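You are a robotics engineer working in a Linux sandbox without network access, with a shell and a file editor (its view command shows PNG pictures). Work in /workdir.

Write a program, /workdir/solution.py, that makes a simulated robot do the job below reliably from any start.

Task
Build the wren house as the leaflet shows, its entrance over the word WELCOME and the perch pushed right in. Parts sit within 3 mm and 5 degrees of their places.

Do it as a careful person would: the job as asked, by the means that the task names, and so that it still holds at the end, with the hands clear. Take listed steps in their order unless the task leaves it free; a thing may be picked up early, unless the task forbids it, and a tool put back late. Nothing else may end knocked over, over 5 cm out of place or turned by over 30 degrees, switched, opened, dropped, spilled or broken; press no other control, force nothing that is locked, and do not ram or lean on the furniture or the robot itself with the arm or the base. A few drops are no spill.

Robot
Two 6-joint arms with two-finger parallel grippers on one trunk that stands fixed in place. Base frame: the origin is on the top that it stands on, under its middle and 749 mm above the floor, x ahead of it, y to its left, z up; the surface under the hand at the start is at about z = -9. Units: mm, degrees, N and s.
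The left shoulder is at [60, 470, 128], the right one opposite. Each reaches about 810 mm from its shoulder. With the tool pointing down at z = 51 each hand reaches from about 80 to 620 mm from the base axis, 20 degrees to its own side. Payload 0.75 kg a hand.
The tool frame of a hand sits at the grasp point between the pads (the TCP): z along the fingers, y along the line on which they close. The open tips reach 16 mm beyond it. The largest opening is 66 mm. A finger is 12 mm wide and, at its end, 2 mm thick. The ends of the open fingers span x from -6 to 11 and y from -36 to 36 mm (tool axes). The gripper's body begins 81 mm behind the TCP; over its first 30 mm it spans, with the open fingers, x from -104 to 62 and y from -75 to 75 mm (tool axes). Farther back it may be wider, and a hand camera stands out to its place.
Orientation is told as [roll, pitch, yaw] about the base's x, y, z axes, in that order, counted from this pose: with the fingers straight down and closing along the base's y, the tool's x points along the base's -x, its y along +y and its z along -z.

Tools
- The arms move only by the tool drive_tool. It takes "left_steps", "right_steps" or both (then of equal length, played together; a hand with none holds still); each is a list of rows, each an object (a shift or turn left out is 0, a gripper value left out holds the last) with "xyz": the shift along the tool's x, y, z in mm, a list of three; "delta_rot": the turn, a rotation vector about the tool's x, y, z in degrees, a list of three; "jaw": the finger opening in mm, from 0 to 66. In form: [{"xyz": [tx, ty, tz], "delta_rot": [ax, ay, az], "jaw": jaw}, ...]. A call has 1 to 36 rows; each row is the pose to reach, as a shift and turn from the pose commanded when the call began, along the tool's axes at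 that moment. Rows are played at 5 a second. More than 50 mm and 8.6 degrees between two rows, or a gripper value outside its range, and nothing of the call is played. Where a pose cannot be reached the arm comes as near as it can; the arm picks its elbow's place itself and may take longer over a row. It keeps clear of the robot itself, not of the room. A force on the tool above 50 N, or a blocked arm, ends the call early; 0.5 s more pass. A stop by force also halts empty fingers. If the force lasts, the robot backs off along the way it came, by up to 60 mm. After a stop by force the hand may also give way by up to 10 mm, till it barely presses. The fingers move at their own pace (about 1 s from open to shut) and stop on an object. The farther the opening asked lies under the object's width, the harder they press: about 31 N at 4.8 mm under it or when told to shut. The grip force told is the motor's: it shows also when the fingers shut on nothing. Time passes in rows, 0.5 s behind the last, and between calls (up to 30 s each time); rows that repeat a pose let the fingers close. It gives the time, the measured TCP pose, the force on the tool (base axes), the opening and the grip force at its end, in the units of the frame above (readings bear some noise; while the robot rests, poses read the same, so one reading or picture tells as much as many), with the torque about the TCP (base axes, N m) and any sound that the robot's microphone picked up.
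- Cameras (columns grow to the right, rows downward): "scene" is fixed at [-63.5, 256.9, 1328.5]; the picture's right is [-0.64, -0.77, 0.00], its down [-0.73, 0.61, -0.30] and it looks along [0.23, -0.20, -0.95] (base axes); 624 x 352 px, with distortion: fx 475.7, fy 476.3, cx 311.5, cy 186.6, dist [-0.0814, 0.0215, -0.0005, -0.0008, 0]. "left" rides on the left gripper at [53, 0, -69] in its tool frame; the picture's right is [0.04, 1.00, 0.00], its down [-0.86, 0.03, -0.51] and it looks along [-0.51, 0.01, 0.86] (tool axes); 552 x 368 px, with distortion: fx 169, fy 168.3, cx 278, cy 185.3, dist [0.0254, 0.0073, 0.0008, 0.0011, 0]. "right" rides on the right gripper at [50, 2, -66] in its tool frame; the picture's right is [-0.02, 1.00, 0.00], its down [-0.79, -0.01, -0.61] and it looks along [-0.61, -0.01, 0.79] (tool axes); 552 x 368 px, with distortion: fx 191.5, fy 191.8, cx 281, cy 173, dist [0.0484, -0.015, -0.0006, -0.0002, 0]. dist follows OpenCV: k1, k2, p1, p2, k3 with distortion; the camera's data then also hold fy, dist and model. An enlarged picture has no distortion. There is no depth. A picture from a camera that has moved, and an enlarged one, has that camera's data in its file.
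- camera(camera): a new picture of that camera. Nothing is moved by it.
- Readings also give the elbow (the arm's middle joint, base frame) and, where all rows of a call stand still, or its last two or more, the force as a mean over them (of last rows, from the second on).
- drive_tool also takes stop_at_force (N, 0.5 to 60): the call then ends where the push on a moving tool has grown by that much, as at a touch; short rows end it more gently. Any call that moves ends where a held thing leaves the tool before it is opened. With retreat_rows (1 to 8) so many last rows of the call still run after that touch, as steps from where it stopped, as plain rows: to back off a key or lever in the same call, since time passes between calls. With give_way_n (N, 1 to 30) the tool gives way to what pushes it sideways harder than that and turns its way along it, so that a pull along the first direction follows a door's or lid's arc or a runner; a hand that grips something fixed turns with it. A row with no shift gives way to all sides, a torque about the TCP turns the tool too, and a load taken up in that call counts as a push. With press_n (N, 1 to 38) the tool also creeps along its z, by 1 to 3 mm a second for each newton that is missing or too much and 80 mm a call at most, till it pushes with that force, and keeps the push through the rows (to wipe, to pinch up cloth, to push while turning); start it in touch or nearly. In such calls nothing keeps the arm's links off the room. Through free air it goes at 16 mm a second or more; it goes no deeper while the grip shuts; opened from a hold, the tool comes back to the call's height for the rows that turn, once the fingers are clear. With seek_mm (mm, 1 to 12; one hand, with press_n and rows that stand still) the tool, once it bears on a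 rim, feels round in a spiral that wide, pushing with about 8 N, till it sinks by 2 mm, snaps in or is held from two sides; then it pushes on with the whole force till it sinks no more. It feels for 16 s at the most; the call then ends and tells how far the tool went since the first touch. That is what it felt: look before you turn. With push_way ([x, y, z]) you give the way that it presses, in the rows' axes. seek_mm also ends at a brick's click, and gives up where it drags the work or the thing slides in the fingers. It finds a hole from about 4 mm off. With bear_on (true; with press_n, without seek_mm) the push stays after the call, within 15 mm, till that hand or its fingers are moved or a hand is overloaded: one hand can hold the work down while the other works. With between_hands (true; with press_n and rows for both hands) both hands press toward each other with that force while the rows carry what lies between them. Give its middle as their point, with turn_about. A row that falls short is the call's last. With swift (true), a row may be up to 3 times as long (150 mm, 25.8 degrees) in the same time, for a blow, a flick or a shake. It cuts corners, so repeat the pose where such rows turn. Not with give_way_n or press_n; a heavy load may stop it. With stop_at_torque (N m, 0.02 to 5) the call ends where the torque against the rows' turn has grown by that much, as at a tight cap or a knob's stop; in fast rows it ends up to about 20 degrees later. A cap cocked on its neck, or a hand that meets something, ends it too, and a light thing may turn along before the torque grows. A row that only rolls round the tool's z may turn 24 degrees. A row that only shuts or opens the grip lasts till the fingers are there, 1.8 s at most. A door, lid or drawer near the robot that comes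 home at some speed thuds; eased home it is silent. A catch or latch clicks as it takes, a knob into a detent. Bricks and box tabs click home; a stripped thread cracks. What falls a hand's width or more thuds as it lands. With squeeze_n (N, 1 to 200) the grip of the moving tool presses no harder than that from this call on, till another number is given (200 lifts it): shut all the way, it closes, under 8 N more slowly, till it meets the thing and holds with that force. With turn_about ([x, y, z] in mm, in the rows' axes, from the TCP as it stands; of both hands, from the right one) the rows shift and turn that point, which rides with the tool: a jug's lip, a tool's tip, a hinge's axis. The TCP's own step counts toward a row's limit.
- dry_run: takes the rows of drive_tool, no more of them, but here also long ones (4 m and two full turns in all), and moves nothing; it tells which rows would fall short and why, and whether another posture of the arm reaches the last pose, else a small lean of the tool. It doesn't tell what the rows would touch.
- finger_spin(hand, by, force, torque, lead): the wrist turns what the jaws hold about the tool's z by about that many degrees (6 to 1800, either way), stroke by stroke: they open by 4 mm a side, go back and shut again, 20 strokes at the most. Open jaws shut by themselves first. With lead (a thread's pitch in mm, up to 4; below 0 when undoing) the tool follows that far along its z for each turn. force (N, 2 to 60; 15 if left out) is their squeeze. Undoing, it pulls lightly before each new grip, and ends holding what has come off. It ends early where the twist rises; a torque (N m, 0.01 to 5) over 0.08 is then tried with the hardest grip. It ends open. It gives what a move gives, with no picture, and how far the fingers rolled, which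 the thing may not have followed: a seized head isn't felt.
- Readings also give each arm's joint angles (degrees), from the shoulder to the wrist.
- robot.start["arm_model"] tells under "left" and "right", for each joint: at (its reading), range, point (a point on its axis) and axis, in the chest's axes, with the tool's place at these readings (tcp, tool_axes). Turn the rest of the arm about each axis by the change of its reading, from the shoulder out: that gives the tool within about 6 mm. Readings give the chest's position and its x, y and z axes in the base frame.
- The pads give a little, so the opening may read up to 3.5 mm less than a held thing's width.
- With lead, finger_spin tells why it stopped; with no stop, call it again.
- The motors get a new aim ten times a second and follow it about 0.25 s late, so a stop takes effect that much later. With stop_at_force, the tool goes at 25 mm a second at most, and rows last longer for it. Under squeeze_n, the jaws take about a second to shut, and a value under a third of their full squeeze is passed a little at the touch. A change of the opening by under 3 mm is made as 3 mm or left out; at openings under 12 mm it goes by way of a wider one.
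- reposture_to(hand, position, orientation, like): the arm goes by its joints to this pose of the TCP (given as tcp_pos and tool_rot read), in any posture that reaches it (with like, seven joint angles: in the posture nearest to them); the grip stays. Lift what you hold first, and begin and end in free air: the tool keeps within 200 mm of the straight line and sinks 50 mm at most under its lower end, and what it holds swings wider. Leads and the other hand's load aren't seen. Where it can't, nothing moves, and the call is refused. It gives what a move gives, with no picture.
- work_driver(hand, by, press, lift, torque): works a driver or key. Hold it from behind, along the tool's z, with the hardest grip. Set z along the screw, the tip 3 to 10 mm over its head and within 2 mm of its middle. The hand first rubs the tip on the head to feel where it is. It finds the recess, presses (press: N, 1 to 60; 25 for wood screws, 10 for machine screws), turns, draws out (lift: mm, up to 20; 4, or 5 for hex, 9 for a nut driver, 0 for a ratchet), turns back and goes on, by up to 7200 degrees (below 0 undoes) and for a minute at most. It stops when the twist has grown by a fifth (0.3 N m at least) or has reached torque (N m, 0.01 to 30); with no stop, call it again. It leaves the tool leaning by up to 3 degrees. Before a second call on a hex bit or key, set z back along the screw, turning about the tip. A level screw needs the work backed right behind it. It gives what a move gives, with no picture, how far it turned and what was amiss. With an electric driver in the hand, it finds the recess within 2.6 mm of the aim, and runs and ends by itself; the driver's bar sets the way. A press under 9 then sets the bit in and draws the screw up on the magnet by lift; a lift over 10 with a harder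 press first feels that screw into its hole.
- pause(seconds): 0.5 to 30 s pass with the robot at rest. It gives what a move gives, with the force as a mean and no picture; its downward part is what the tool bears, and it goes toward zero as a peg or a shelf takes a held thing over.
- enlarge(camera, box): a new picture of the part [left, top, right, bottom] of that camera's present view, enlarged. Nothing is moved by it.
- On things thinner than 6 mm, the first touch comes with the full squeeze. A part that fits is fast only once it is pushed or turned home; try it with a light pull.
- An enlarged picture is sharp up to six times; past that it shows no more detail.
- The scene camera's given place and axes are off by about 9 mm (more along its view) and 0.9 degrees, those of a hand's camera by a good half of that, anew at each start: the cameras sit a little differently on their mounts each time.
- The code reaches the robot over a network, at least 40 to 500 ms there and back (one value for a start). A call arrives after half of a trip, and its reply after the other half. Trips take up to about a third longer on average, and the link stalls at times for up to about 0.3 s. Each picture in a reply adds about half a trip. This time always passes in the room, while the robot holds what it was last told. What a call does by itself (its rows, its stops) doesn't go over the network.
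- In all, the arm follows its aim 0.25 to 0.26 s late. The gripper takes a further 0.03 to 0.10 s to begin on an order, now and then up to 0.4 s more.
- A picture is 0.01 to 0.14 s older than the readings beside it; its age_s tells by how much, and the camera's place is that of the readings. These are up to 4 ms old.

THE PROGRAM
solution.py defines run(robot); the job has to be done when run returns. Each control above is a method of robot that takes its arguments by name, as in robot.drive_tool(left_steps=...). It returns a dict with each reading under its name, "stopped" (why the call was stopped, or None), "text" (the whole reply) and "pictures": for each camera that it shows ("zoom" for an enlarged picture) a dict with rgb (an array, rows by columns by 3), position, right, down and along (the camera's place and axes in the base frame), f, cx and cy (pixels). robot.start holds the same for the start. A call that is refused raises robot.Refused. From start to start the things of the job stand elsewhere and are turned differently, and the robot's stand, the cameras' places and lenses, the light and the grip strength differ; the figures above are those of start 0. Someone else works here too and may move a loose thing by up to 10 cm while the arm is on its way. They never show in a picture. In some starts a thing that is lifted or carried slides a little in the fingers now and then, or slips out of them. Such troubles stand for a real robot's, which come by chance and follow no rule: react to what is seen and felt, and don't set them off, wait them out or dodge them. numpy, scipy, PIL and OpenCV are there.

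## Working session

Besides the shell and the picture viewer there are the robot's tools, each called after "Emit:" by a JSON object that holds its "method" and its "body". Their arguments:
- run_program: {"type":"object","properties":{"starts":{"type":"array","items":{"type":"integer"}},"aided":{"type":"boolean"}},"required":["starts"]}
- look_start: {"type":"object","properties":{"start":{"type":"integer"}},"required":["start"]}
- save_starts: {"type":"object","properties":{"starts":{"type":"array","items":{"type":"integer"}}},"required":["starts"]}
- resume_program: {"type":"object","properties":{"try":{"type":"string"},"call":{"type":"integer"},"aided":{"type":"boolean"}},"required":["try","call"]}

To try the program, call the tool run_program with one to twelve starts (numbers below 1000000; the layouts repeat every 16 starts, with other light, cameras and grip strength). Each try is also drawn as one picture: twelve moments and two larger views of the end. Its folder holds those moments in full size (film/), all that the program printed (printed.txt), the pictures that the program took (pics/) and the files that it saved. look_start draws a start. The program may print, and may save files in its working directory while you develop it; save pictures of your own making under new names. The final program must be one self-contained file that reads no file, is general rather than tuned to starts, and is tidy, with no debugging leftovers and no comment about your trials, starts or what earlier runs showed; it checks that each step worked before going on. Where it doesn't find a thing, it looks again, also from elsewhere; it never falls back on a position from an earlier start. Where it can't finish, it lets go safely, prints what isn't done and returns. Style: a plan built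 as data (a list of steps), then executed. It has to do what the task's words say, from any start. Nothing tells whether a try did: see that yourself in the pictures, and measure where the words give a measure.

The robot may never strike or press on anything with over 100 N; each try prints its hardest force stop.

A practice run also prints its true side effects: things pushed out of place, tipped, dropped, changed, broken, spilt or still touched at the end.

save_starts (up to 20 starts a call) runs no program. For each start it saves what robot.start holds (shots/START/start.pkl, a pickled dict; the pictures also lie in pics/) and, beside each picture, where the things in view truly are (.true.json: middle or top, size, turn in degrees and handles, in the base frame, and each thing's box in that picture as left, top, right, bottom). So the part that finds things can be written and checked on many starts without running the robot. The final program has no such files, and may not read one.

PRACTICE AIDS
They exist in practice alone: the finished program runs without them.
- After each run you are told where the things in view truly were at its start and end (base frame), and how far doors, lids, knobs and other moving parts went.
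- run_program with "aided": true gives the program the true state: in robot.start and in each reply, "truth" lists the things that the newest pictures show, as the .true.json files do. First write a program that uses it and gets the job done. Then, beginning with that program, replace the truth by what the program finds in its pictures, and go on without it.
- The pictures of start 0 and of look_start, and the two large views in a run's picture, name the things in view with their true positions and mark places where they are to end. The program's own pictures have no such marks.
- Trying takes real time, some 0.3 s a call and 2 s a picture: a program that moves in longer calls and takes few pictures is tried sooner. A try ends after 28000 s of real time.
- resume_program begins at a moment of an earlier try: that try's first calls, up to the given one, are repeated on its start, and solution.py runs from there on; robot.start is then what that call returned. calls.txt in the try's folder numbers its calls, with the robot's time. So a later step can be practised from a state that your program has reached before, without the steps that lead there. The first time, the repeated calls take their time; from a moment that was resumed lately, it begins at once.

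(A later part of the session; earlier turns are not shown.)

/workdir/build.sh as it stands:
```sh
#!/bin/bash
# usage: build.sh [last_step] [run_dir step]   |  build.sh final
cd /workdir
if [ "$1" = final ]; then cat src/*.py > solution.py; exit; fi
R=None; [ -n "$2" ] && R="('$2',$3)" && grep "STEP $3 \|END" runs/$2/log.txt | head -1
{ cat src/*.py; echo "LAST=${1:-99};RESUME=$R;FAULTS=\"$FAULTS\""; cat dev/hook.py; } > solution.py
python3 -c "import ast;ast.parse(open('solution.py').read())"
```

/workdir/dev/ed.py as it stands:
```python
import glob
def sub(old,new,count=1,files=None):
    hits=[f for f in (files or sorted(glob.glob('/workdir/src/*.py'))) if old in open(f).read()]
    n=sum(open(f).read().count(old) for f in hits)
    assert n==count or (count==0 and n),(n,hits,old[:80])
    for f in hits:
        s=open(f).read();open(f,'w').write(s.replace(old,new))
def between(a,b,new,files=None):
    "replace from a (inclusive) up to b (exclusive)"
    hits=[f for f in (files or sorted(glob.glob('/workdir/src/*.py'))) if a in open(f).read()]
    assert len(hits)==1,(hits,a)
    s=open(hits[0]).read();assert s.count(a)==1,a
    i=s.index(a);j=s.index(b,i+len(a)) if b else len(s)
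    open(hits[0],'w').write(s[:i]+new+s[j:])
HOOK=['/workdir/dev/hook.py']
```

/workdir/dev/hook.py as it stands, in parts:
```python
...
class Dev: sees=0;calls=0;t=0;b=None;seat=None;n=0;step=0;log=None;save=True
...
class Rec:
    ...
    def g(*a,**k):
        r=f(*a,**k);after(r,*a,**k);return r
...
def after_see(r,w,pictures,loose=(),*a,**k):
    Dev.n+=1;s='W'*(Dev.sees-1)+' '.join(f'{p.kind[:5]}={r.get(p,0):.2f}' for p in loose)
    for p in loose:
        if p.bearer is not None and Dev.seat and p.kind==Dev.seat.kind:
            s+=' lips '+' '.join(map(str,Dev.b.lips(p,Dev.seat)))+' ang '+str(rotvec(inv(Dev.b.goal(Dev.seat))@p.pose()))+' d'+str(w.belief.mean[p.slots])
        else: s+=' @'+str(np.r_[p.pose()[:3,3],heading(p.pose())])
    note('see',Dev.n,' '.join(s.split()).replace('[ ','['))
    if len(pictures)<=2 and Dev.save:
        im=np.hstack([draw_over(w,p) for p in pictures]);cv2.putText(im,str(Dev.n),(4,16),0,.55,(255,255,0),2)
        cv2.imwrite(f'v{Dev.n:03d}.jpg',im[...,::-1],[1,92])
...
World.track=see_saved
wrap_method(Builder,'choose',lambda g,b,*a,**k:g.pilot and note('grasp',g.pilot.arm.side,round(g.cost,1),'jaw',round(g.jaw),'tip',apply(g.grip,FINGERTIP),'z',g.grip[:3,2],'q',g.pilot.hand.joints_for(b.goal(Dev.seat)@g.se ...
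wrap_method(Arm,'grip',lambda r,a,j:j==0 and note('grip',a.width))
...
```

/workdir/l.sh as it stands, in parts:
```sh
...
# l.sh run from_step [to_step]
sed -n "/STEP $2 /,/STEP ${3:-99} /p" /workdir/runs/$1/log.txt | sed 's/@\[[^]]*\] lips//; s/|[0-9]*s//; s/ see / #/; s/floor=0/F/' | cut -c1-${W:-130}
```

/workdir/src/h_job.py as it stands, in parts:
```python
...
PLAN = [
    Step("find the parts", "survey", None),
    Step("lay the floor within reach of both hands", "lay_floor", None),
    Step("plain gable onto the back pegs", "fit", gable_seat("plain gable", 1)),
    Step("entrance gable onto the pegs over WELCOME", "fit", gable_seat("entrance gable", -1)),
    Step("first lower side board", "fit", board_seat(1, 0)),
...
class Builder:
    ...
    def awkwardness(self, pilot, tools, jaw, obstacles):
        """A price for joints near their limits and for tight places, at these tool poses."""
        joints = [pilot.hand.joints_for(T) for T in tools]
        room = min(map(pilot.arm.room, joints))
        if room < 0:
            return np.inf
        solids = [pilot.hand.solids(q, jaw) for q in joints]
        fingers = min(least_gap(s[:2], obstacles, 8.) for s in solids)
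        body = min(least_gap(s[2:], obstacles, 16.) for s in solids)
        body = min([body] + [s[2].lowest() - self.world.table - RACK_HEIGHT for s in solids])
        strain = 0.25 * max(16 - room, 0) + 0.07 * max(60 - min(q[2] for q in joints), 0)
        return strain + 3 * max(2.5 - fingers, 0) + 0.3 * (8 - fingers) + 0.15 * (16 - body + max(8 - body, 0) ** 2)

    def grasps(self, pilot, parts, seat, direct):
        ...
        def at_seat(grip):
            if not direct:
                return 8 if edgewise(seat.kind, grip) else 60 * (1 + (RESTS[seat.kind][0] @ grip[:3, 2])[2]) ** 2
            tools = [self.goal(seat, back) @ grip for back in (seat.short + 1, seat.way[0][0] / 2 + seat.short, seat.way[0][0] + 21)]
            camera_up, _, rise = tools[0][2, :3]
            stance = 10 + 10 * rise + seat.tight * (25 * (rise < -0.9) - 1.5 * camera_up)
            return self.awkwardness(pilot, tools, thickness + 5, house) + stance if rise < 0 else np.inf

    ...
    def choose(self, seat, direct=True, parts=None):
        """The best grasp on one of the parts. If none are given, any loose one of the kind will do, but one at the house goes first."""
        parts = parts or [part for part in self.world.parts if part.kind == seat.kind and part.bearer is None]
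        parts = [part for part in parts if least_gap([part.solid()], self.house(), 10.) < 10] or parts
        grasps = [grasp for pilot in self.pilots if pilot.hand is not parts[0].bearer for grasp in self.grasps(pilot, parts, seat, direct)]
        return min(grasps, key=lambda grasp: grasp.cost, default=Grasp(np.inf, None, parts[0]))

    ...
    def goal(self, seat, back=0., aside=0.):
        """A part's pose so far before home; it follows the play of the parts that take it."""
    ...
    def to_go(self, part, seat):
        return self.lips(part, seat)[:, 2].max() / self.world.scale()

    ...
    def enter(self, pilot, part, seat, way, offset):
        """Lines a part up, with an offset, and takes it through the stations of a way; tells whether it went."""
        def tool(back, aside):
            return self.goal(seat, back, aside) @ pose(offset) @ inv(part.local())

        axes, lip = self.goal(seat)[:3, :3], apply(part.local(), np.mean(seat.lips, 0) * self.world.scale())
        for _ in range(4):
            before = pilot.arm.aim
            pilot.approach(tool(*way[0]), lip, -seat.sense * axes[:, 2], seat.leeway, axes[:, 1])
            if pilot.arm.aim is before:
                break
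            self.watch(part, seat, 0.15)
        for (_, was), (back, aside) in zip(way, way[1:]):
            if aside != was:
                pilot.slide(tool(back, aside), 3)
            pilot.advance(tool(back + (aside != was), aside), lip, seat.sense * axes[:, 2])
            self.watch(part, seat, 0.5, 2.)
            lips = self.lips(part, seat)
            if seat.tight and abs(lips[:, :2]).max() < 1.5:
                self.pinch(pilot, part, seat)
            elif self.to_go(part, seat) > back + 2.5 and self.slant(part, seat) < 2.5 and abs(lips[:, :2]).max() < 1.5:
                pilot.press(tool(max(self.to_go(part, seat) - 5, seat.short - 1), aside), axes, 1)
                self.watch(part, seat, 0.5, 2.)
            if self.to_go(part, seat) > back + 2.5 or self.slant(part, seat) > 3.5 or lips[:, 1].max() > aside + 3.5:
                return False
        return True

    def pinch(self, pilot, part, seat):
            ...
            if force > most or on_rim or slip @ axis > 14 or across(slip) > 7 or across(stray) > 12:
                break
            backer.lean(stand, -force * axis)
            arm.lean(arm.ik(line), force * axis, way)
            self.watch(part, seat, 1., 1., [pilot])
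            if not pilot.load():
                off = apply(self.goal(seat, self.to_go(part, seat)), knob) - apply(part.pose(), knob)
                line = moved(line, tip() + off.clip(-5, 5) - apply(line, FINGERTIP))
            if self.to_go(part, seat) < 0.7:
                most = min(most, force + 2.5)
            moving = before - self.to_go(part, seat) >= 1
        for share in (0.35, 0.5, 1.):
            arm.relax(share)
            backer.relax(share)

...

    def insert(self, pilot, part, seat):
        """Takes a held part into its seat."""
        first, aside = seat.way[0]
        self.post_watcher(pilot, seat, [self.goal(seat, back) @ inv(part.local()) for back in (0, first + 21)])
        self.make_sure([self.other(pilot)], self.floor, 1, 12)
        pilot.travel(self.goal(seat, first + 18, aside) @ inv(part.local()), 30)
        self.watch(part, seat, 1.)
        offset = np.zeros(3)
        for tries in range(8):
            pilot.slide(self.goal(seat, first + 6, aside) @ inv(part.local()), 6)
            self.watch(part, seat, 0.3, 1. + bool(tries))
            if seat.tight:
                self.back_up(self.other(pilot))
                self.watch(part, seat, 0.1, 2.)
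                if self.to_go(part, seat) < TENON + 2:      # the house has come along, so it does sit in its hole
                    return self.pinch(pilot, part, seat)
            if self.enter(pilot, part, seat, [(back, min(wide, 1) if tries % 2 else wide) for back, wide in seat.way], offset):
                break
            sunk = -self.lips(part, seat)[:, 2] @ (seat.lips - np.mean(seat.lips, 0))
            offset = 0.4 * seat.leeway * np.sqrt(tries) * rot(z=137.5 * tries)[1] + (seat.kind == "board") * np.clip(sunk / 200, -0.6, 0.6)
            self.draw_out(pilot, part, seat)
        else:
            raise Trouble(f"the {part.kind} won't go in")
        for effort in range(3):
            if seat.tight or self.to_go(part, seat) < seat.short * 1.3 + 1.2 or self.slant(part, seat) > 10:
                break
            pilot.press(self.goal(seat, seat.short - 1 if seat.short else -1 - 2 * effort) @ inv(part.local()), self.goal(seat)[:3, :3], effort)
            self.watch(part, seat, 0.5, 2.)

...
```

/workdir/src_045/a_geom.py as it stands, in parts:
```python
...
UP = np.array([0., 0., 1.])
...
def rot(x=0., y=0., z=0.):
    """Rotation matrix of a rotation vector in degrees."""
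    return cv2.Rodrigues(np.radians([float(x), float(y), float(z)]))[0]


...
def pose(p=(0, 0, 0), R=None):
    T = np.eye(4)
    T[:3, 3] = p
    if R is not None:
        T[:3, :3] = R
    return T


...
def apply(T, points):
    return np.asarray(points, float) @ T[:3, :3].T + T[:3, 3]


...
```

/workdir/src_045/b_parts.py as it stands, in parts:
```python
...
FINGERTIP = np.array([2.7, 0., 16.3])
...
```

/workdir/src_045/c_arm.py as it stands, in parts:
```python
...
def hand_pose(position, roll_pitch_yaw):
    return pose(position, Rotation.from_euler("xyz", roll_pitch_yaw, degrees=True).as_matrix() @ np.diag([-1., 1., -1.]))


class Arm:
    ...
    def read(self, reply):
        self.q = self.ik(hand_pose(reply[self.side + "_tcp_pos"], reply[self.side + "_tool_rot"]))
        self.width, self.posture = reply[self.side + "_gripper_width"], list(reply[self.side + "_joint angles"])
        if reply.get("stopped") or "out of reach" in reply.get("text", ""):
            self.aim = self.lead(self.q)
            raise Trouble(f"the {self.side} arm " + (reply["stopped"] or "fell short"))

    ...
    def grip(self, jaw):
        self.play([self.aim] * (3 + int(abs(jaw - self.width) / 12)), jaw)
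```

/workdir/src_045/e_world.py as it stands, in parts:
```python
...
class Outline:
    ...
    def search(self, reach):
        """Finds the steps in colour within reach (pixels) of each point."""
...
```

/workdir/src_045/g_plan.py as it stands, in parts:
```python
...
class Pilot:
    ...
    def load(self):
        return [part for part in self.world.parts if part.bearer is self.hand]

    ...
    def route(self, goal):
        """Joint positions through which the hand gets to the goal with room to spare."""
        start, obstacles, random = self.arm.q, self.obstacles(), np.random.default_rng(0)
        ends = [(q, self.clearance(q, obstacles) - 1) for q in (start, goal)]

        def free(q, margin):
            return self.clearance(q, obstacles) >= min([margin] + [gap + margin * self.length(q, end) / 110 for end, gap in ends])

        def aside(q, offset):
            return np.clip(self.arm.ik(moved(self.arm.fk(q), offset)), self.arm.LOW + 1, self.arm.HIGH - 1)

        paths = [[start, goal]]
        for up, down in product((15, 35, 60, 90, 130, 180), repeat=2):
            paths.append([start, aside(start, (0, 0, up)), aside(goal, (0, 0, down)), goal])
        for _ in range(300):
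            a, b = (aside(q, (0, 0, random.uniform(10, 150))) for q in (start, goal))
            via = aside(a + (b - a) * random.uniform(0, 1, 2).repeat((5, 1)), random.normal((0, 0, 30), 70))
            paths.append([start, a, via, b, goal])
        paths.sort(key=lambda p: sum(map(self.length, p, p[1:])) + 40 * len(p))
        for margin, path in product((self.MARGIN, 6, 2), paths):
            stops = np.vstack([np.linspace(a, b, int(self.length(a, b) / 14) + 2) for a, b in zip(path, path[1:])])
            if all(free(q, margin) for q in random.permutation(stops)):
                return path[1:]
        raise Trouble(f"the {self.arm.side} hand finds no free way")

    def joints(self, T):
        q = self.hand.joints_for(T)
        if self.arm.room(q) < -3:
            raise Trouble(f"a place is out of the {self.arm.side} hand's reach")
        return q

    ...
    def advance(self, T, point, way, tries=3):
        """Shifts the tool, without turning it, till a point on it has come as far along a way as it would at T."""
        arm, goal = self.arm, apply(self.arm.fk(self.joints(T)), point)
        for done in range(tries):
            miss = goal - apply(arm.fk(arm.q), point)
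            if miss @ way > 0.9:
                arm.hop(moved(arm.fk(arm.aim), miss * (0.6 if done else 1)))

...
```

View /workdir/pics/a.png

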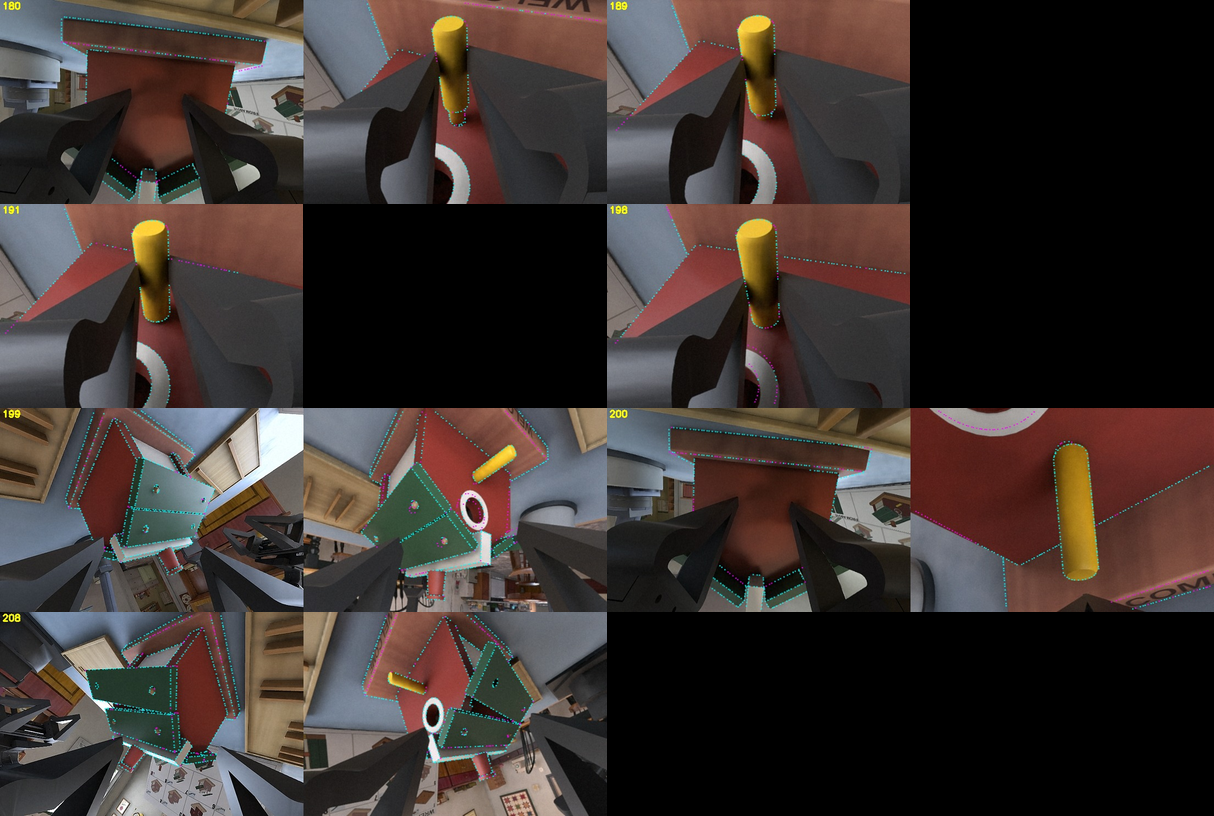

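```bash
cd /workdir; for r in 045_start209 045_start173 045_start205; do echo $r; sed -n '/STEP 11 /,/STEP 13 /p' runs/$r/log.txt | grep -B2 -E "enter False|grasp|letgo" | grep -v '^--' | sed 's/@\[[^]]*\] lips//; s/|[0-9]*s//; s/ see / #/; s/floor=0/F/' | grep -v STEP | cut -c1-125; done; for d in runs/04[125]*; do python3 - $d <<'P'
import sys,re,numpy as np
L=[(int(m.group(1)),np.linalg.norm(np.array(m.group(2).split(),float))) for m in re.finditer(r'lean r (\d+) .* F \[(.*)\]',open(sys.argv[1]+'/log.txt').read())]
if L: print('%s:%d/%d'%(sys.argv[1][-3:],max(l[0] for l in L),max(l[1] for l in L)),end=' ')
P
done
```

```text
045_start209
660 grasp right 5.4 jaw 61 tip [0.  0.  0.3] z [ 0.  0. -1.] q [ 85.  29.  72. -36.  79.   1.]
705 #145 F.88 slat=0.90  [0.3 0.1 16.6] [-0.3 0.1 16.1] ang [-0.2 8.8 0.3] d[0.3 -0.2 -0.6 -0. -0.1 0.1]
710 #146 F.88 slat=0.93  [-0.2 0.9 6.2] [-1.9 0.7 12.7] ang [3.2 8.3 1.1] d[-0. -0.1 -0.6 -0.1 -2.5 -0.1]
710 enter False
729 #149 F.85 slat=0.93  [0.1 -1.3 8.3] [-0.2 -1.3 8.1] ang [-0.1 9.1 0.2] d[0.3 -0.2 -0.9 0.1 -2.7 -0.1]
734 #150 F.89 slat=0.93  [-0.4 -0.5 -0.3] [-0.4 -0.5 -0.1] ang [0.1 -0.3 -0. ] d[-0.3 -0.4 -3. 0.1 -0.3 0.2]
734 letgo
734 grasp right 10.1 jaw 61 tip [0.  0.  1.6] z [ 0.   0.3 -0.9] q [ 50.  38.  59.  39.  90. 143.]
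763 #158 F.86 slat=0.87  [0.5 0. 16.1] [0.5 0. 15.8] ang [-0.1 -8.8 0. ] d[0.4 -0. -0.1 -0.3 0.1 0.2]
768 #159 F.85 slat=0.85  [2.2 -0.8 12.7] [2.4 -0.8 13.5] ang [0.4 -9.3 -0.2] d[0.2 0. -0. -0.2 -0.6 0.1]
768 enter False
792 #162 F.86 slat=0.85  [0.7 0.1 16.4] [0.5 0.1 15.9] ang [-0.2 -8.8 0.1] d[0.3 -0.1 -0. -0.2 -0.8 0.1]
797 #163 F.82 slat=0.83  [1.8 -0.9 12.5] [2. -0.9 14.7] ang [1. -9.7 -0.2] d[0.2 0.1 -0. -0.3 -0.8 0. ]
797 enter False
817 #166 F.87 slat=0.86  [0.3 -0.4 16.2] [0.3 -0.4 16.5] ang [0.2 -9. -0. ] d[0.3 -0. -0. -0.2 -0.5 0.1]
822 #167 F.82 slat=0.84  [1.9 -0.9 12.4] [2. -0.9 14.4] ang [1. -9.7 -0.2] d[0.2 0.1 0. -0.2 -0.6 0. ]
822 enter False
852 #171 F.86 slat=0.85  [0.2 0.2 16.6] [0.2 0.2 16.6] ang [0. -8.9 -0. ] d[0.4 -0. -0.1 -0.1 -0.5 0.1]
857 #172 F.84 slat=0.84  [1.7 -0.6 12.4] [2.2 -0.6 13.6] ang [0.6 -9.4 -0.3] d[0.5 0.1 -0.3 -0.1 -1. 0. ]
857 enter False
871 #174 F.87 slat=0.85  [0.6 0.5 16.6] [0.3 0.5 17.1] ang [0.2 -9. 0.2] d[0.4 -0. -0.2 -0.1 -0.7 0.1]
876 #175 F.81 slat=0.87  [1.8 -0.5 12.4] [1.5 -0.6 14.8] ang [1.2 -9.6 0.1] d[0.4 0. -0.2 -0. -0.8 0. ]
876 enter False
896 #178 F.90 slat=0.88  [0.3 -0.4 16.6] [-0.3 -0.4 16.3] ang [-0.1 -9. 0.3] d[-0.3 -0.1 2.2 0.3 -0.8 0.2]
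901 #179 F.86 slat=0.87  [2. -1.3 12.5] [2. -1.3 12.8] ang [0.1 -9.6 -0. ] d[-0.4 -0. 2.2 0.3 -1.6 0.1]
901 enter False
918 #182 F.79 slat=0.88  [0.1 0.5 7.4] [0.6 0.5 6.7] ang [-0.4 -8.3 -0.2] d[0.1 0.2 1.9 0.5 -1.2 0.3]
923 #183 F.86 slat=0.95  [0.5 0.3 0.2] [0.6 0.3 0.2] ang [-0. 0.1 -0.1] d[0.5 -0. -2. -0. 0.1 -0.1]
923 letgo
045_start173
583 grasp right 5.9 jaw 62 tip [0.  0.  0.3] z [ 0.  0. -1.] q [ 86.  37.  59. -36.  84.  -0.]
627 #127 F.78 slat=0.86  [-0. 0.5 16.6] [0.3 0.5 17. ] ang [0.2 8.9 -0.2] d[0.7 -0.5 3. 0.2 0.3 -0.1]
632 #128 F.78 slat=0.83  [-2.1 0.3 13. ] [-2.3 0.3 13.1] ang [0.1 9. 0.1] d[0.8 -0.5 3.2 0.1 1.5 -0. ]
632 enter False
646 #130 F.77 slat=0.85  [-0.3 0.3 16.4] [-0.4 0.3 15.9] ang [-0.2 9. 0. ] d[0.6 -0.6 3.1 0.2 1.7 -0.1]
651 #131 F.78 slat=0.82  [-2. 0.3 12.9] [-2.5 0.3 13.1] ang [0.1 9. 0.3] d[0.8 -0.5 3.2 0.2 2.4 -0. ]
651 enter False
669 #134 F.76 slat=0.85  [-0.6 -0.8 7. ] [-0.3 -0.8 7.6] ang [0.3 9.2 -0.1] d[1. -0.6 3. 0. 2.4 -0.1]
674 #135 F.86 slat=0.87  [-0.6 -0.7 -0.4] [-0.5 -0.7 -0.1] ang [0.1 0.2 -0.1] d[-0.4 -0.5 -3.1 0.2 0.2 -0. ]
674 letgo
674 grasp right 11.5 jaw 62 tip [ 0.  12.5  1.7] z [ 0.  -0.3 -0.9] q [ 52.  43.  49.  39.  94. 149.]
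715 #145 F.69 slat=0.87  [-0.3 -0.1 9.3] [0. -0.1 8.5] ang [-0.4 -8.7 -0.1] d[0.3 -0.4 -0.2 1.1 -0.1 -0.2]
720 #146 F.82 slat=0.90  [0.7 0.2 0.6] [0.7 0.2 0.4] ang [-0.1 -0.2 -0. ] d[0.7 0. -2.5 -0. -0.2 -0.2]
720 letgo
045_start205
635 grasp right 5.9 jaw 62 tip [ 0.   0.  -1.6] z [ 0.  0. -1.] q [ 86.  38.  57. -36.  85.   0.]
696 #138 F.88 slat=0.90  [0.1 0.5 16.1] [0.2 0.5 16.6] ang [0.3 9.4 -0. ] d[0.8 0.1 -0.9 0. -0.2 0.3]
701 #139 F.90 slat=0.91  [-2. 0.2 12.8] [-2.4 0.2 13. ] ang [0. 9. 0.2] d[0.8 0.1 -0.8 0. 1. 0.3]
701 enter False
721 #142 F.88 slat=0.92  [0.1 0.2 9. ] [-0. 0.1 9.2] ang [0.1 9.2 0.1] d[0.9 0.1 -1. -0.3 0.9 0.4]
726 #143 F.94 slat=0.97  [-0.6 -0.2 -0.5] [-0.6 -0.2 -0. ] ang [0.2 0.3 -0. ] d[-0.5 0.1 -3.6 0.4 0.3 0.3]
726 letgo
726 grasp right 11.9 jaw 62 tip [ 0.  12.5  0.3] z [ 0.  -0.3 -0.9] q [ 53.  44.  48.  39.  93. 151.]
784 #154 F.87 slat=0.84  [-0.2 -1.2 8.4] [0. -1.2 7.6] ang [-0.4 -8.2 -0.1] d[0.4 0. -0.3 0.4 0.5 -0.1]
789 #155 F.84 slat=0.86  [0.7 -0.4 0.1] [0.7 -0.4 0. ] ang [-0. -0.6 -0. ] d[0.7 -0.5 -2.4 -0.2 -0.6 -0. ]
789 letgo
145:16/29 147:19/29 148:29/39 149:9/19 151:12/19 152:19/31 154:9/20 156:6/15 158:6/16 160:16/30 162:19/26 166:29/36 169:24/26 171:11/20 175:9/20 177:22/33 178:12/24 179:6/16 181:16/26 183:22/32 184:6/16 188:7/17 190:17/25 173:24/35 200:9/19 201:29/46 202:16/29 203:12/24 204:11/23 205:16/27 206:12/21 207:12/21 208:12/23 209:9/17 
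```

```bash
cd /workdir/dev && cat > adv.py <<'P'
import re,pickle,sys,glob,os,numpy as np
np.set_printoptions(suppress=True,precision=1,linewidth=200)
from scipy.spatial.transform import Rotation as R
def tip(p,o): return np.array(p)+R.from_euler('xyz',o,degrees=True).as_matrix()@np.diag([-1,1,-1.])@[2.7,0,16.3]
for d in sorted(sum([glob.glob('/workdir/runs/'+a+'*') for a in sys.argv[2:]],[])):
    f=open(d+'/rec.pkl','rb');pickle.load(f);C=[None]
    while True:
        try: C.append(pickle.load(f))
        except EOFError: break
    t=open(d+'/log.txt').read()
    for st in map(int,sys.argv[1].split(',')):
        m=re.search(rf'STEP {st} .*?(letgo|house doesn)',t,re.S)
        if not m: continue
        side={9:1,10:-1,11:-1,12:1}[st];A=R.from_euler('y',35*side,degrees=True).as_matrix()*[side,1,1]
        S=[(int(a),np.array(b.split(),float),np.array(c.split(),float)) for a,b,c in re.findall(r'(\d+)\|\d+s see .*lips \[(.*?)\] \[(.*?)\]',m.group(0))]
        for (c0,a0,b0),(c1,a1,b1) in zip(S,S[1:]):
            if 14.5<a0[2]<18.5 and a1[2]<14:
                k=c0
                while C[k][0]!='reposture_to' or C[k][1]['hand']!='right': k-=1
                aim0=tip(C[k][1]['position'],C[k][1]['orientation']);p0=tip(C[c0][2]['right_tcp_pos'],C[c0][2]['right_tool_rot']);s0=(a0+b0)/2*[side,1,1]
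                out=[f"{((tip(c[1]['position'],c[1]['orientation'])-aim0)@A)[[0,2]]}>{(s0+(tip(c[2]['right_tcp_pos'],c[2]['right_tool_rot'])-p0)@A)}" for c in C[c0+1:c1] if c[0]=='reposture_to']
                print(d[-12:].replace('_start',' '),st,' '.join(' '.join(out).split()).replace('[ ','['),'X'*int(max(a1[2],b1[2])>11))
P
python3 adv.py 11 042; python3 adv.py 11 045; python3 adv.py 12 042 ; python3 adv.py 12 045
```

```text
Traceback (most recent call last):
  File "/workdir/dev/adv.py", line 20, in <module>
    aim0=tip(C[k][1]['position'],C[k][1]['orientation']);p0=tip(C[c0][2]['right_tcp_pos'],C[c0][2]['right_tool_rot']);s0=(a0+b0)/2*[side,1,1]
                                                                ~~~~~~~~^^^^^^^^^^^^^^^^^
KeyError: 'right_tcp_pos'
Traceback (most recent call last):
  File "/workdir/dev/adv.py", line 20, in <module>
    aim0=tip(C[k][1]['position'],C[k][1]['orientation']);p0=tip(C[c0][2]['right_tcp_pos'],C[c0][2]['right_tool_rot']);s0=(a0+b0)/2*[side,1,1]
                                                                ~~~~~~~~^^^^^^^^^^^^^^^^^
KeyError: 'right_tcp_pos'
Traceback (most recent call last):
  File "/workdir/dev/adv.py", line 20, in <module>
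    aim0=tip(C[k][1]['position'],C[k][1]['orientation']);p0=tip(C[c0][2]['right_tcp_pos'],C[c0][2]['right_tool_rot']);s0=(a0+b0)/2*[side,1,1]
                                                                ~~~~~~~~^^^^^^^^^^^^^^^^^
KeyError: 'right_tcp_pos'
Traceback (most recent call last):
  File "/workdir/dev/adv.py", line 20, in <module>
    aim0=tip(C[k][1]['position'],C[k][1]['orientation']);p0=tip(C[c0][2]['right_tcp_pos'],C[c0][2]['right_tool_rot']);s0=(a0+b0)/2*[side,1,1]
                                                                ~~~~~~~~^^^^^^^^^^^^^^^^^
KeyError: 'right_tcp_pos'
```

```bash
cd /workdir/dev && sed -i "s/C\[c0\]\[2\]/C[k][2]/g" adv.py; python3 adv.py 11 042; python3 adv.py 11 045; python3 adv.py 12 042 ; python3 adv.py 12 045
```

```text
042 169 11 [0.4 -8.8]>[0.3 0. 8.4] 
042 171 11 [-0.4 -8. ]>[-0.6 -0. 8.3] 
042 173 11 [0. -8.3]>[-0.4 0.2 9.3] [0.7 -9.8]>[-0.1 0.5 8.2] 
042 175 11 [0.4 -8.3]>[0.1 0.5 7.9] 
042 177 11 [0.2 -8.2]>[0.4 -0.4 7.9] 
042 178 11 [0.3 -8. ]>[0.3 0.4 8.8] [0.1 -9.2]>[0.3 0.9 8.7] 
042 179 11 [-1. -8.4]>[-0.3 0.1 9.7] [-0.2 -10.5]>[-0.4 0.5 8.9] 
042 181 11 [-0.1 -8.9]>[-0.6 -0.5 9.7] [0.5 -11.4]>[-0. -0.2 8.5] 
042 183 11 [-0.4 -8.5]>[-0.2 -0.1 10.1] [0.3 -10.8]>[0.1 0.1 9.2] 
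042 184 11 [0.3 -9. ]>[-0.3 0.6 9.1] [0.8 -10.9]>[0.5 0.8 7.3] 
042 188 11 [-0.1 -8.2]>[0.4 0.9 8.3] [-0.3 -9.8]>[0.4 -0.3 5.2] 
042 190 11 [0.2 -7.7]>[0.5 -0.8 8.9] [-0.1 -8.9]>[0.5 -0.7 8.7] 
045 173 11 [0.1 -8.5]>[1.5 1.1 12.9] [-0.8 -11.6]>[1.5 1.3 12.8] [-1.6 -14.6]>[1.5 2.4 12.8] X
045 173 11 [-0.4 -7.8]>[2.1 0.9 12.8] [-1.5 -10.7]>[2.1 1.2 12.8] [-2.6 -13.6]>[2. 1.5 12.9] X
045 173 11 [-0.3 -8.6]>[-0.9 0.7 10.3] [0.3 -9.9]>[0.5 -0.5 7.5] 
045 200 11 [0.2 -7.9]>[0.7 0.3 6.7] 
045 201 11 [-0.1 -8. ]>[0.2 -0.3 8.8] 
045 202 11 [-0.1 -6.8]>[0. 0.7 10.2] [0. -8.2]>[0.5 0. 8.1] 
045 203 11 [0.3 -7.7]>[0.6 0.2 8.2] 
045 204 11 [0.1 -7.2]>[0.1 0. 8.2] 
045 205 11 [0.1 -8.1]>[2.2 1.4 12.7] [-1.2 -10.9]>[2.1 1.4 12.6] [-2.4 -13.6]>[2. 2.1 12.5] X
045 205 11 [-0.6 -8.3]>[-0.3 -0.2 9.4] [-0.2 -9.1]>[0. 0.3 8.7] 
045 206 11 [-0.2 -9.2]>[-0.3 0.3 9.3] 
045 207 11 [-0.5 -7.8]>[0.4 -0. 9.1] [-0.3 -8.8]>[1.1 -0.4 7.1] 
045 208 11 [0. -7.7]>[0.1 -0.2 9.6] [0.2 -8.5]>[0.4 -0. 8.4] 
045 209 11 [0. -8.2]>[1.5 2.5 12.3] [-0.6 -10.9]>[1.2 2.7 11.9] [-1.1 -13.2]>[1. 1.6 9.3] X
045 209 11 [0.1 -7.4]>[0.1 -0.7 8.8] 
042 169 12 [0.3 17.5]>[-9.4 -1. 43.8] [0.3 0.5]>[-0.3 -0.6 17.3] X
042 169 12 [0.3 -9.4]>[0.4 0.2 8.7] 
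042 171 12 [0.4 -7.9]>[-0.1 -0.1 8.3] 
042 173 12 [-1.4 -7.5]>[1.7 -1.7 12.1] [-2.3 -13. ]>[0.3 0.2 4.1] 
042 175 12 [-0.1 -7.8]>[0.1 0.1 8.2] 
042 177 12 [0.3 -8.1]>[-0.3 -0.5 8.9] [0.3 -9.4]>[-0.4 -0.6 8.8] 
042 178 12 [-0.2 -8. ]>[-0.2 -0.4 8.6] 
042 179 12 [1.2 -8.8]>[0.1 -0.1 8.7] 
042 181 12 [0.2 -7.5]>[0.4 -0.9 8.6] [-0.6 -9.6]>[-0.4 -1. 5.7] 
042 183 12 [0.1 -9.1]>[-0.5 -0.5 8.9] 
042 184 12 [0.3 -8.8]>[0.2 -0.8 9.4] [-0.3 -11.2]>[0.1 -1.1 9.3] 
042 188 12 [-0. -7.6]>[0.1 -0.7 8.5] [0.3 -9.4]>[0.2 -0.6 8.3] 
042 190 12 [0.3 -8.5]>[0.3 -0.4 8.7] [-0.1 -9.6]>[0.3 -0.7 8.6] 
045 173 12 [-0.5 -7.9]>[-0.2 -0.1 9. ] 
045 200 12 [0.4 -7.1]>[-0.3 -0.5 8.6] [0.3 -7.8]>[0.2 -0.5 7.9] 
045 201 12 [0.2 -8.5]>[0.6 -0.4 8.9] 
045 202 12 [0.2 -7.7]>[-0.2 0.2 8.6] 
045 203 12 [-0.3 -7.4]>[0.2 -1.1 8.9] [-0.3 -8. ]>[0.1 -1. 8.1] 
045 204 12 [0.2 -8. ]>[-0.1 -0.5 7.7] 
045 205 12 [0.2 -8.2]>[-0.6 -0.7 8.5] 
045 206 12 [-0.2 -8.5]>[0.1 -0.8 7.5] 
045 207 12 [-0.1 -8. ]>[-0. -0.1 7.7] 
045 208 12 [0. -8.2]>[-0.6 0.7 9.4] 
045 209 12 [-0.6 -7.8]>[1.9 -1.9 13. ] [-1.4 -10.9]>[1.8 -1.5 13.2] [-2.1 -14. ]>[1.8 -1.6 12.8] X
045 209 12 [-0.6 -8. ]>[1.7 -1.5 12.7] [-1.4 -10.8]>[1.6 -1.6 13. ] [-2. -13.7]>[1.6 -1.4 13.2] X
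045 209 12 [-0.2 -8.2]>[1.6 -1. 12.5] [-0.8 -10.7]>[1.4 -1.2 12.6] [-1.3 -13.4]>[1.4 -1.3 12.9] X
045 209 12 [-0.5 -8.5]>[1.9 -1.1 12.7] [-1.6 -11.4]>[1.5 -1.5 12.5] [-2.4 -14.3]>[1.3 -1.8 12. ] X
045 209 12 [-0.2 -8.6]>[1.8 -1. 12.8] [-0.9 -11.5]>[1.8 -0.6 13.1] [-1.5 -14.5]>[1.5 -1. 13. ] X
045 209 12 [-0.1 -8.3]>[1.6 -1.9 12.5] [-0.7 -11.1]>[1.7 -1.6 12.8] [-1.4 -14.1]>[1.7 -2. 12.1] X
045 209 12 [-0.2 -7.9]>[0.5 0.1 6.6] 
```

```bash
cd /workdir/dev && python3 - <<'P'
from ed import *
sub('''        for _ in range(300):
            a, b = (aside(q, (0, 0, random.uniform(10, 150))) for q in (start, goal))
            via = aside(a + (b - a) * random.uniform(0, 1, 2).repeat((5, 1)), random.normal((0, 0, 30), 70))
            paths.append([start, a, via, b, goal])
        paths.sort(key=lambda p: sum(map(self.length, p, p[1:])) + 40 * len(p))
''','''        paths = sorted(paths + [detour(UP, UP) for _ in range(300)], key=effort)
        paths += sorted((detour(sidelong(start), sidelong(goal)) for _ in range(100)), key=effort)
''')
sub('''        paths = [[start, goal]]
''','''        def sidelong(q):
            return self.hand.pose(q)[:3, :3] @ rot(y=random.uniform(-90, 90)) @ -UP

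        def detour(*ways):
            a, b = (aside(q, way * random.uniform(10, 150)) for q, way in zip((start, goal), ways))
            return [start, a, aside(a + (b - a) * random.uniform(0, 1, 2).repeat((5, 1)), random.normal((0, 0, 30), 70)), b, goal]

        def effort(path):
            return sum(map(self.length, path, path[1:])) + 40 * len(path)

        paths = [[start, goal]]
''')
sub('''        strain = 0.25 * max(16 - room, 0) + 0.07 * max(60 - min(q[2] for q in joints), 0)
''','''        elbow = min(q[2] for q in joints)
        strain = 0.25 * max(16 - room, 0) + 0.07 * max(60 - elbow, 0) + 0.15 * max(45 - elbow, 0)
''')
sub("seat.tight * (25 * (rise < -0.9) - 1.5 * camera_up)","seat.tight * (25 * (grip[2, 2] < 0.5) - 1.5 * camera_up)")
sub('''            if self.to_go(part, seat) < 0.7:
                most = min(most, force + 2.5)
            moving = before - self.to_go(part, seat) >= 1
''','''            left = self.to_go(part, seat)
            if left < 0.7 or left < 3 and pilot.load():
                most = min(most, force + (2.5 if left < 0.7 else 7.5))
            moving = before - left >= 1
''')
sub("pilot.advance(tool(back + (aside != was), aside), lip, seat.sense * axes[:, 2])","pilot.advance(tool(back + (aside != was), aside), lip, seat.sense * axes[:, 2], 2 if seat.tilt else 3)")
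sub('''            sunk = -self.lips(part, seat)[:, 2] @ (seat.lips - np.mean(seat.lips, 0))
            offset = 0.4 * seat.leeway * np.sqrt(tries) * rot(z=137.5 * tries)[1] + (seat.kind == "board") * np.clip(sunk / 200, -0.6, 0.6)
''','''            offset = self.next_offset(part, seat, tries)
''')
sub('''    def insert(self, pilot, part, seat):''','''    def next_offset(self, part, seat, tries):
        """Where to line up a part that has caught: a little elsewhere each time, and against the way it went astray."""
        lips = self.lips(part, seat)
        astray = {"board": lips[:, 2] @ (seat.lips - np.mean(seat.lips, 0)) / 200, "slat": lips.mean(0) * (0.4, 0.4, 0)}
        return 0.4 * seat.leeway * np.sqrt(tries) * rot(z=137.5 * tries)[1] - np.clip(astray.get(seat.kind, 0), -0.6, 0.6)

    def insert(self, pilot, part, seat):''')
sub("b.goal(Dev.seat)@g.seat_twin","b.goal(a[0])@g.seat_twin",files=HOOK)
sub("""        if p.bearer is not None and Dev.seat and p.kind==Dev.seat.kind:""","""        if Dev.step==15: Dev.seat=Dev.b.seat
        if p.bearer is not None and Dev.seat and p.kind==Dev.seat.kind:""",files=HOOK)
P
cat > t43.py <<'P'
from common import *
b=load('045_start210/state4.pkl');p=b.left
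t=time.time();r=p.route(p.joints(hand_pose((290, 500, 230), (0, 0, -70))));print(time.time()-t,[p.hand.pose(q)[:3,3].round() for q in [p.arm.q]+r])
for run in sorted(glob.glob('/workdir/runs/045*')):
    out=[]
    for k in (3,11,12,14):
        if not os.path.exists(f'{run}/state{k}.pkl'): continue
        b=load(os.path.basename(run)+f'/state{k}.pkl');g=b.choose(PLAN[k].seat)
        out.append('%d: %.1f %s lean %.0f'%(k,g.cost,apply(g.grip,FINGERTIP).round(1)[2],np.degrees(np.arccos(abs(g.grip[2,2])))) if g.pilot else 'none')
    print(run[-3:],' | '.join(out))
P
python3 t43.py; cd ..; ./build.sh 99 045_start201 15
```

```text
5.801988840103149 [array([244., -69., 143.]), array([193., -70., 160.]), array([439., 384., 387.]), array([293., 492., 335.]), array([290., 500., 230.])]
173 3: 1.4 83.2 lean 0 | 11: 5.9 0.3 lean 0 | 12: 12.2 1.7 lean 20 | 14: 5.0 -27.0 lean 55
200 3: 2.9 76.1 lean 0 | 11: 7.6 0.3 lean 0 | 12: 11.3 2.7 lean 20 | 14: 4.3 -24.7 lean 55
201 3: 2.0 86.4 lean 0 | 11: 5.4 0.3 lean 0 | 12: 10.1 0.3 lean 20 | 14: 24.0 -28.1 lean 55
202 3: 1.2 80.0 lean 0 | 11: 6.6 -1.5 lean 0 | 12: 13.4 2.8 lean 20 | 14: 4.6 -26.0 lean 55
203 3: 3.0 80.1 lean 10 | 11: 6.9 0.3 lean 0 | 12: 10.9 1.6 lean 20 | 14: 4.5 -26.0 lean 55
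204 3: 2.9 77.0 lean 0 | 11: 5.3 -1.4 lean 0 | 12: 10.8 2.7 lean 20 | 14: 4.5 -25.0 lean 55
205 3: 1.3 83.1 lean 0 | 11: 5.9 -1.6 lean 0 | 12: 12.5 2.9 lean 30 | 14: 5.0 -27.0 lean 55
206 3: 3.0 85.5 lean 10 | 11: 6.1 0.3 lean 0 | 12: 10.0 1.7 lean 20 | 14: 5.0 -27.8 lean 55
207 3: 2.6 79.4 lean 0 | 11: 5.6 0.3 lean 0 | 12: 10.8 1.6 lean 20 | 14: 4.4 -25.8 lean 55
208 3: 3.6 80.5 lean 10 | 11: 6.9 0.3 lean 0 | 12: 8.1 0.3 lean 10 | 14: 4.7 -26.2 lean 55
209 3: 3.1 81.4 lean 10 | 11: 5.4 0.3 lean 0 | 12: 10.1 1.6 lean 20 | 14: 4.7 -26.4 lean 55
210 3: 6.3 81.1 lean 30
1010|1495s STEP 15 look the house over real 3196 cpu 241
```

```bash
cd /workdir && ls && cat build.sh && wc -l src/*.py solution.py
```

```text
build.sh
cal27.pkl
calfit.py
calfit2.py
camposes.py
dev
drift.sh
fitshape.py
gf.py
gv.py
kin.py
l.sh
lay.py
lib0.py
mont.py
old
p.sh
pics
pshapes.py
runs
s.sh
shots
slides.sh
solution.py
src
src_023
src_024
src_030
src_031
src_033
src_037
src_042
src_045
start0
v.sh
#!/bin/bash
# usage: build.sh [last_step] [run_dir step]   |  build.sh final
cd /workdir
if [ "$1" = final ]; then cat src/*.py > solution.py; exit; fi
R=None; [ -n "$2" ] && R="('$2',$3)" && grep "STEP $3 \|END" runs/$2/log.txt | head -1
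{ cat src/*.py; echo "LAST=${1:-99};RESUME=$R;FAULTS=\"$FAULTS\""; cat dev/hook.py; } > solution.py
python3 -c "import ast;ast.parse(open('solution.py').read())"
   176 src/a_geom.py
    95 src/b_parts.py
   132 src/c_arm.py
    92 src/d_vision.py
   399 src/e_world.py
   307 src/f_survey.py
   180 src/g_plan.py
   850 src/h_job.py
  2359 solution.py
  4590 total
```

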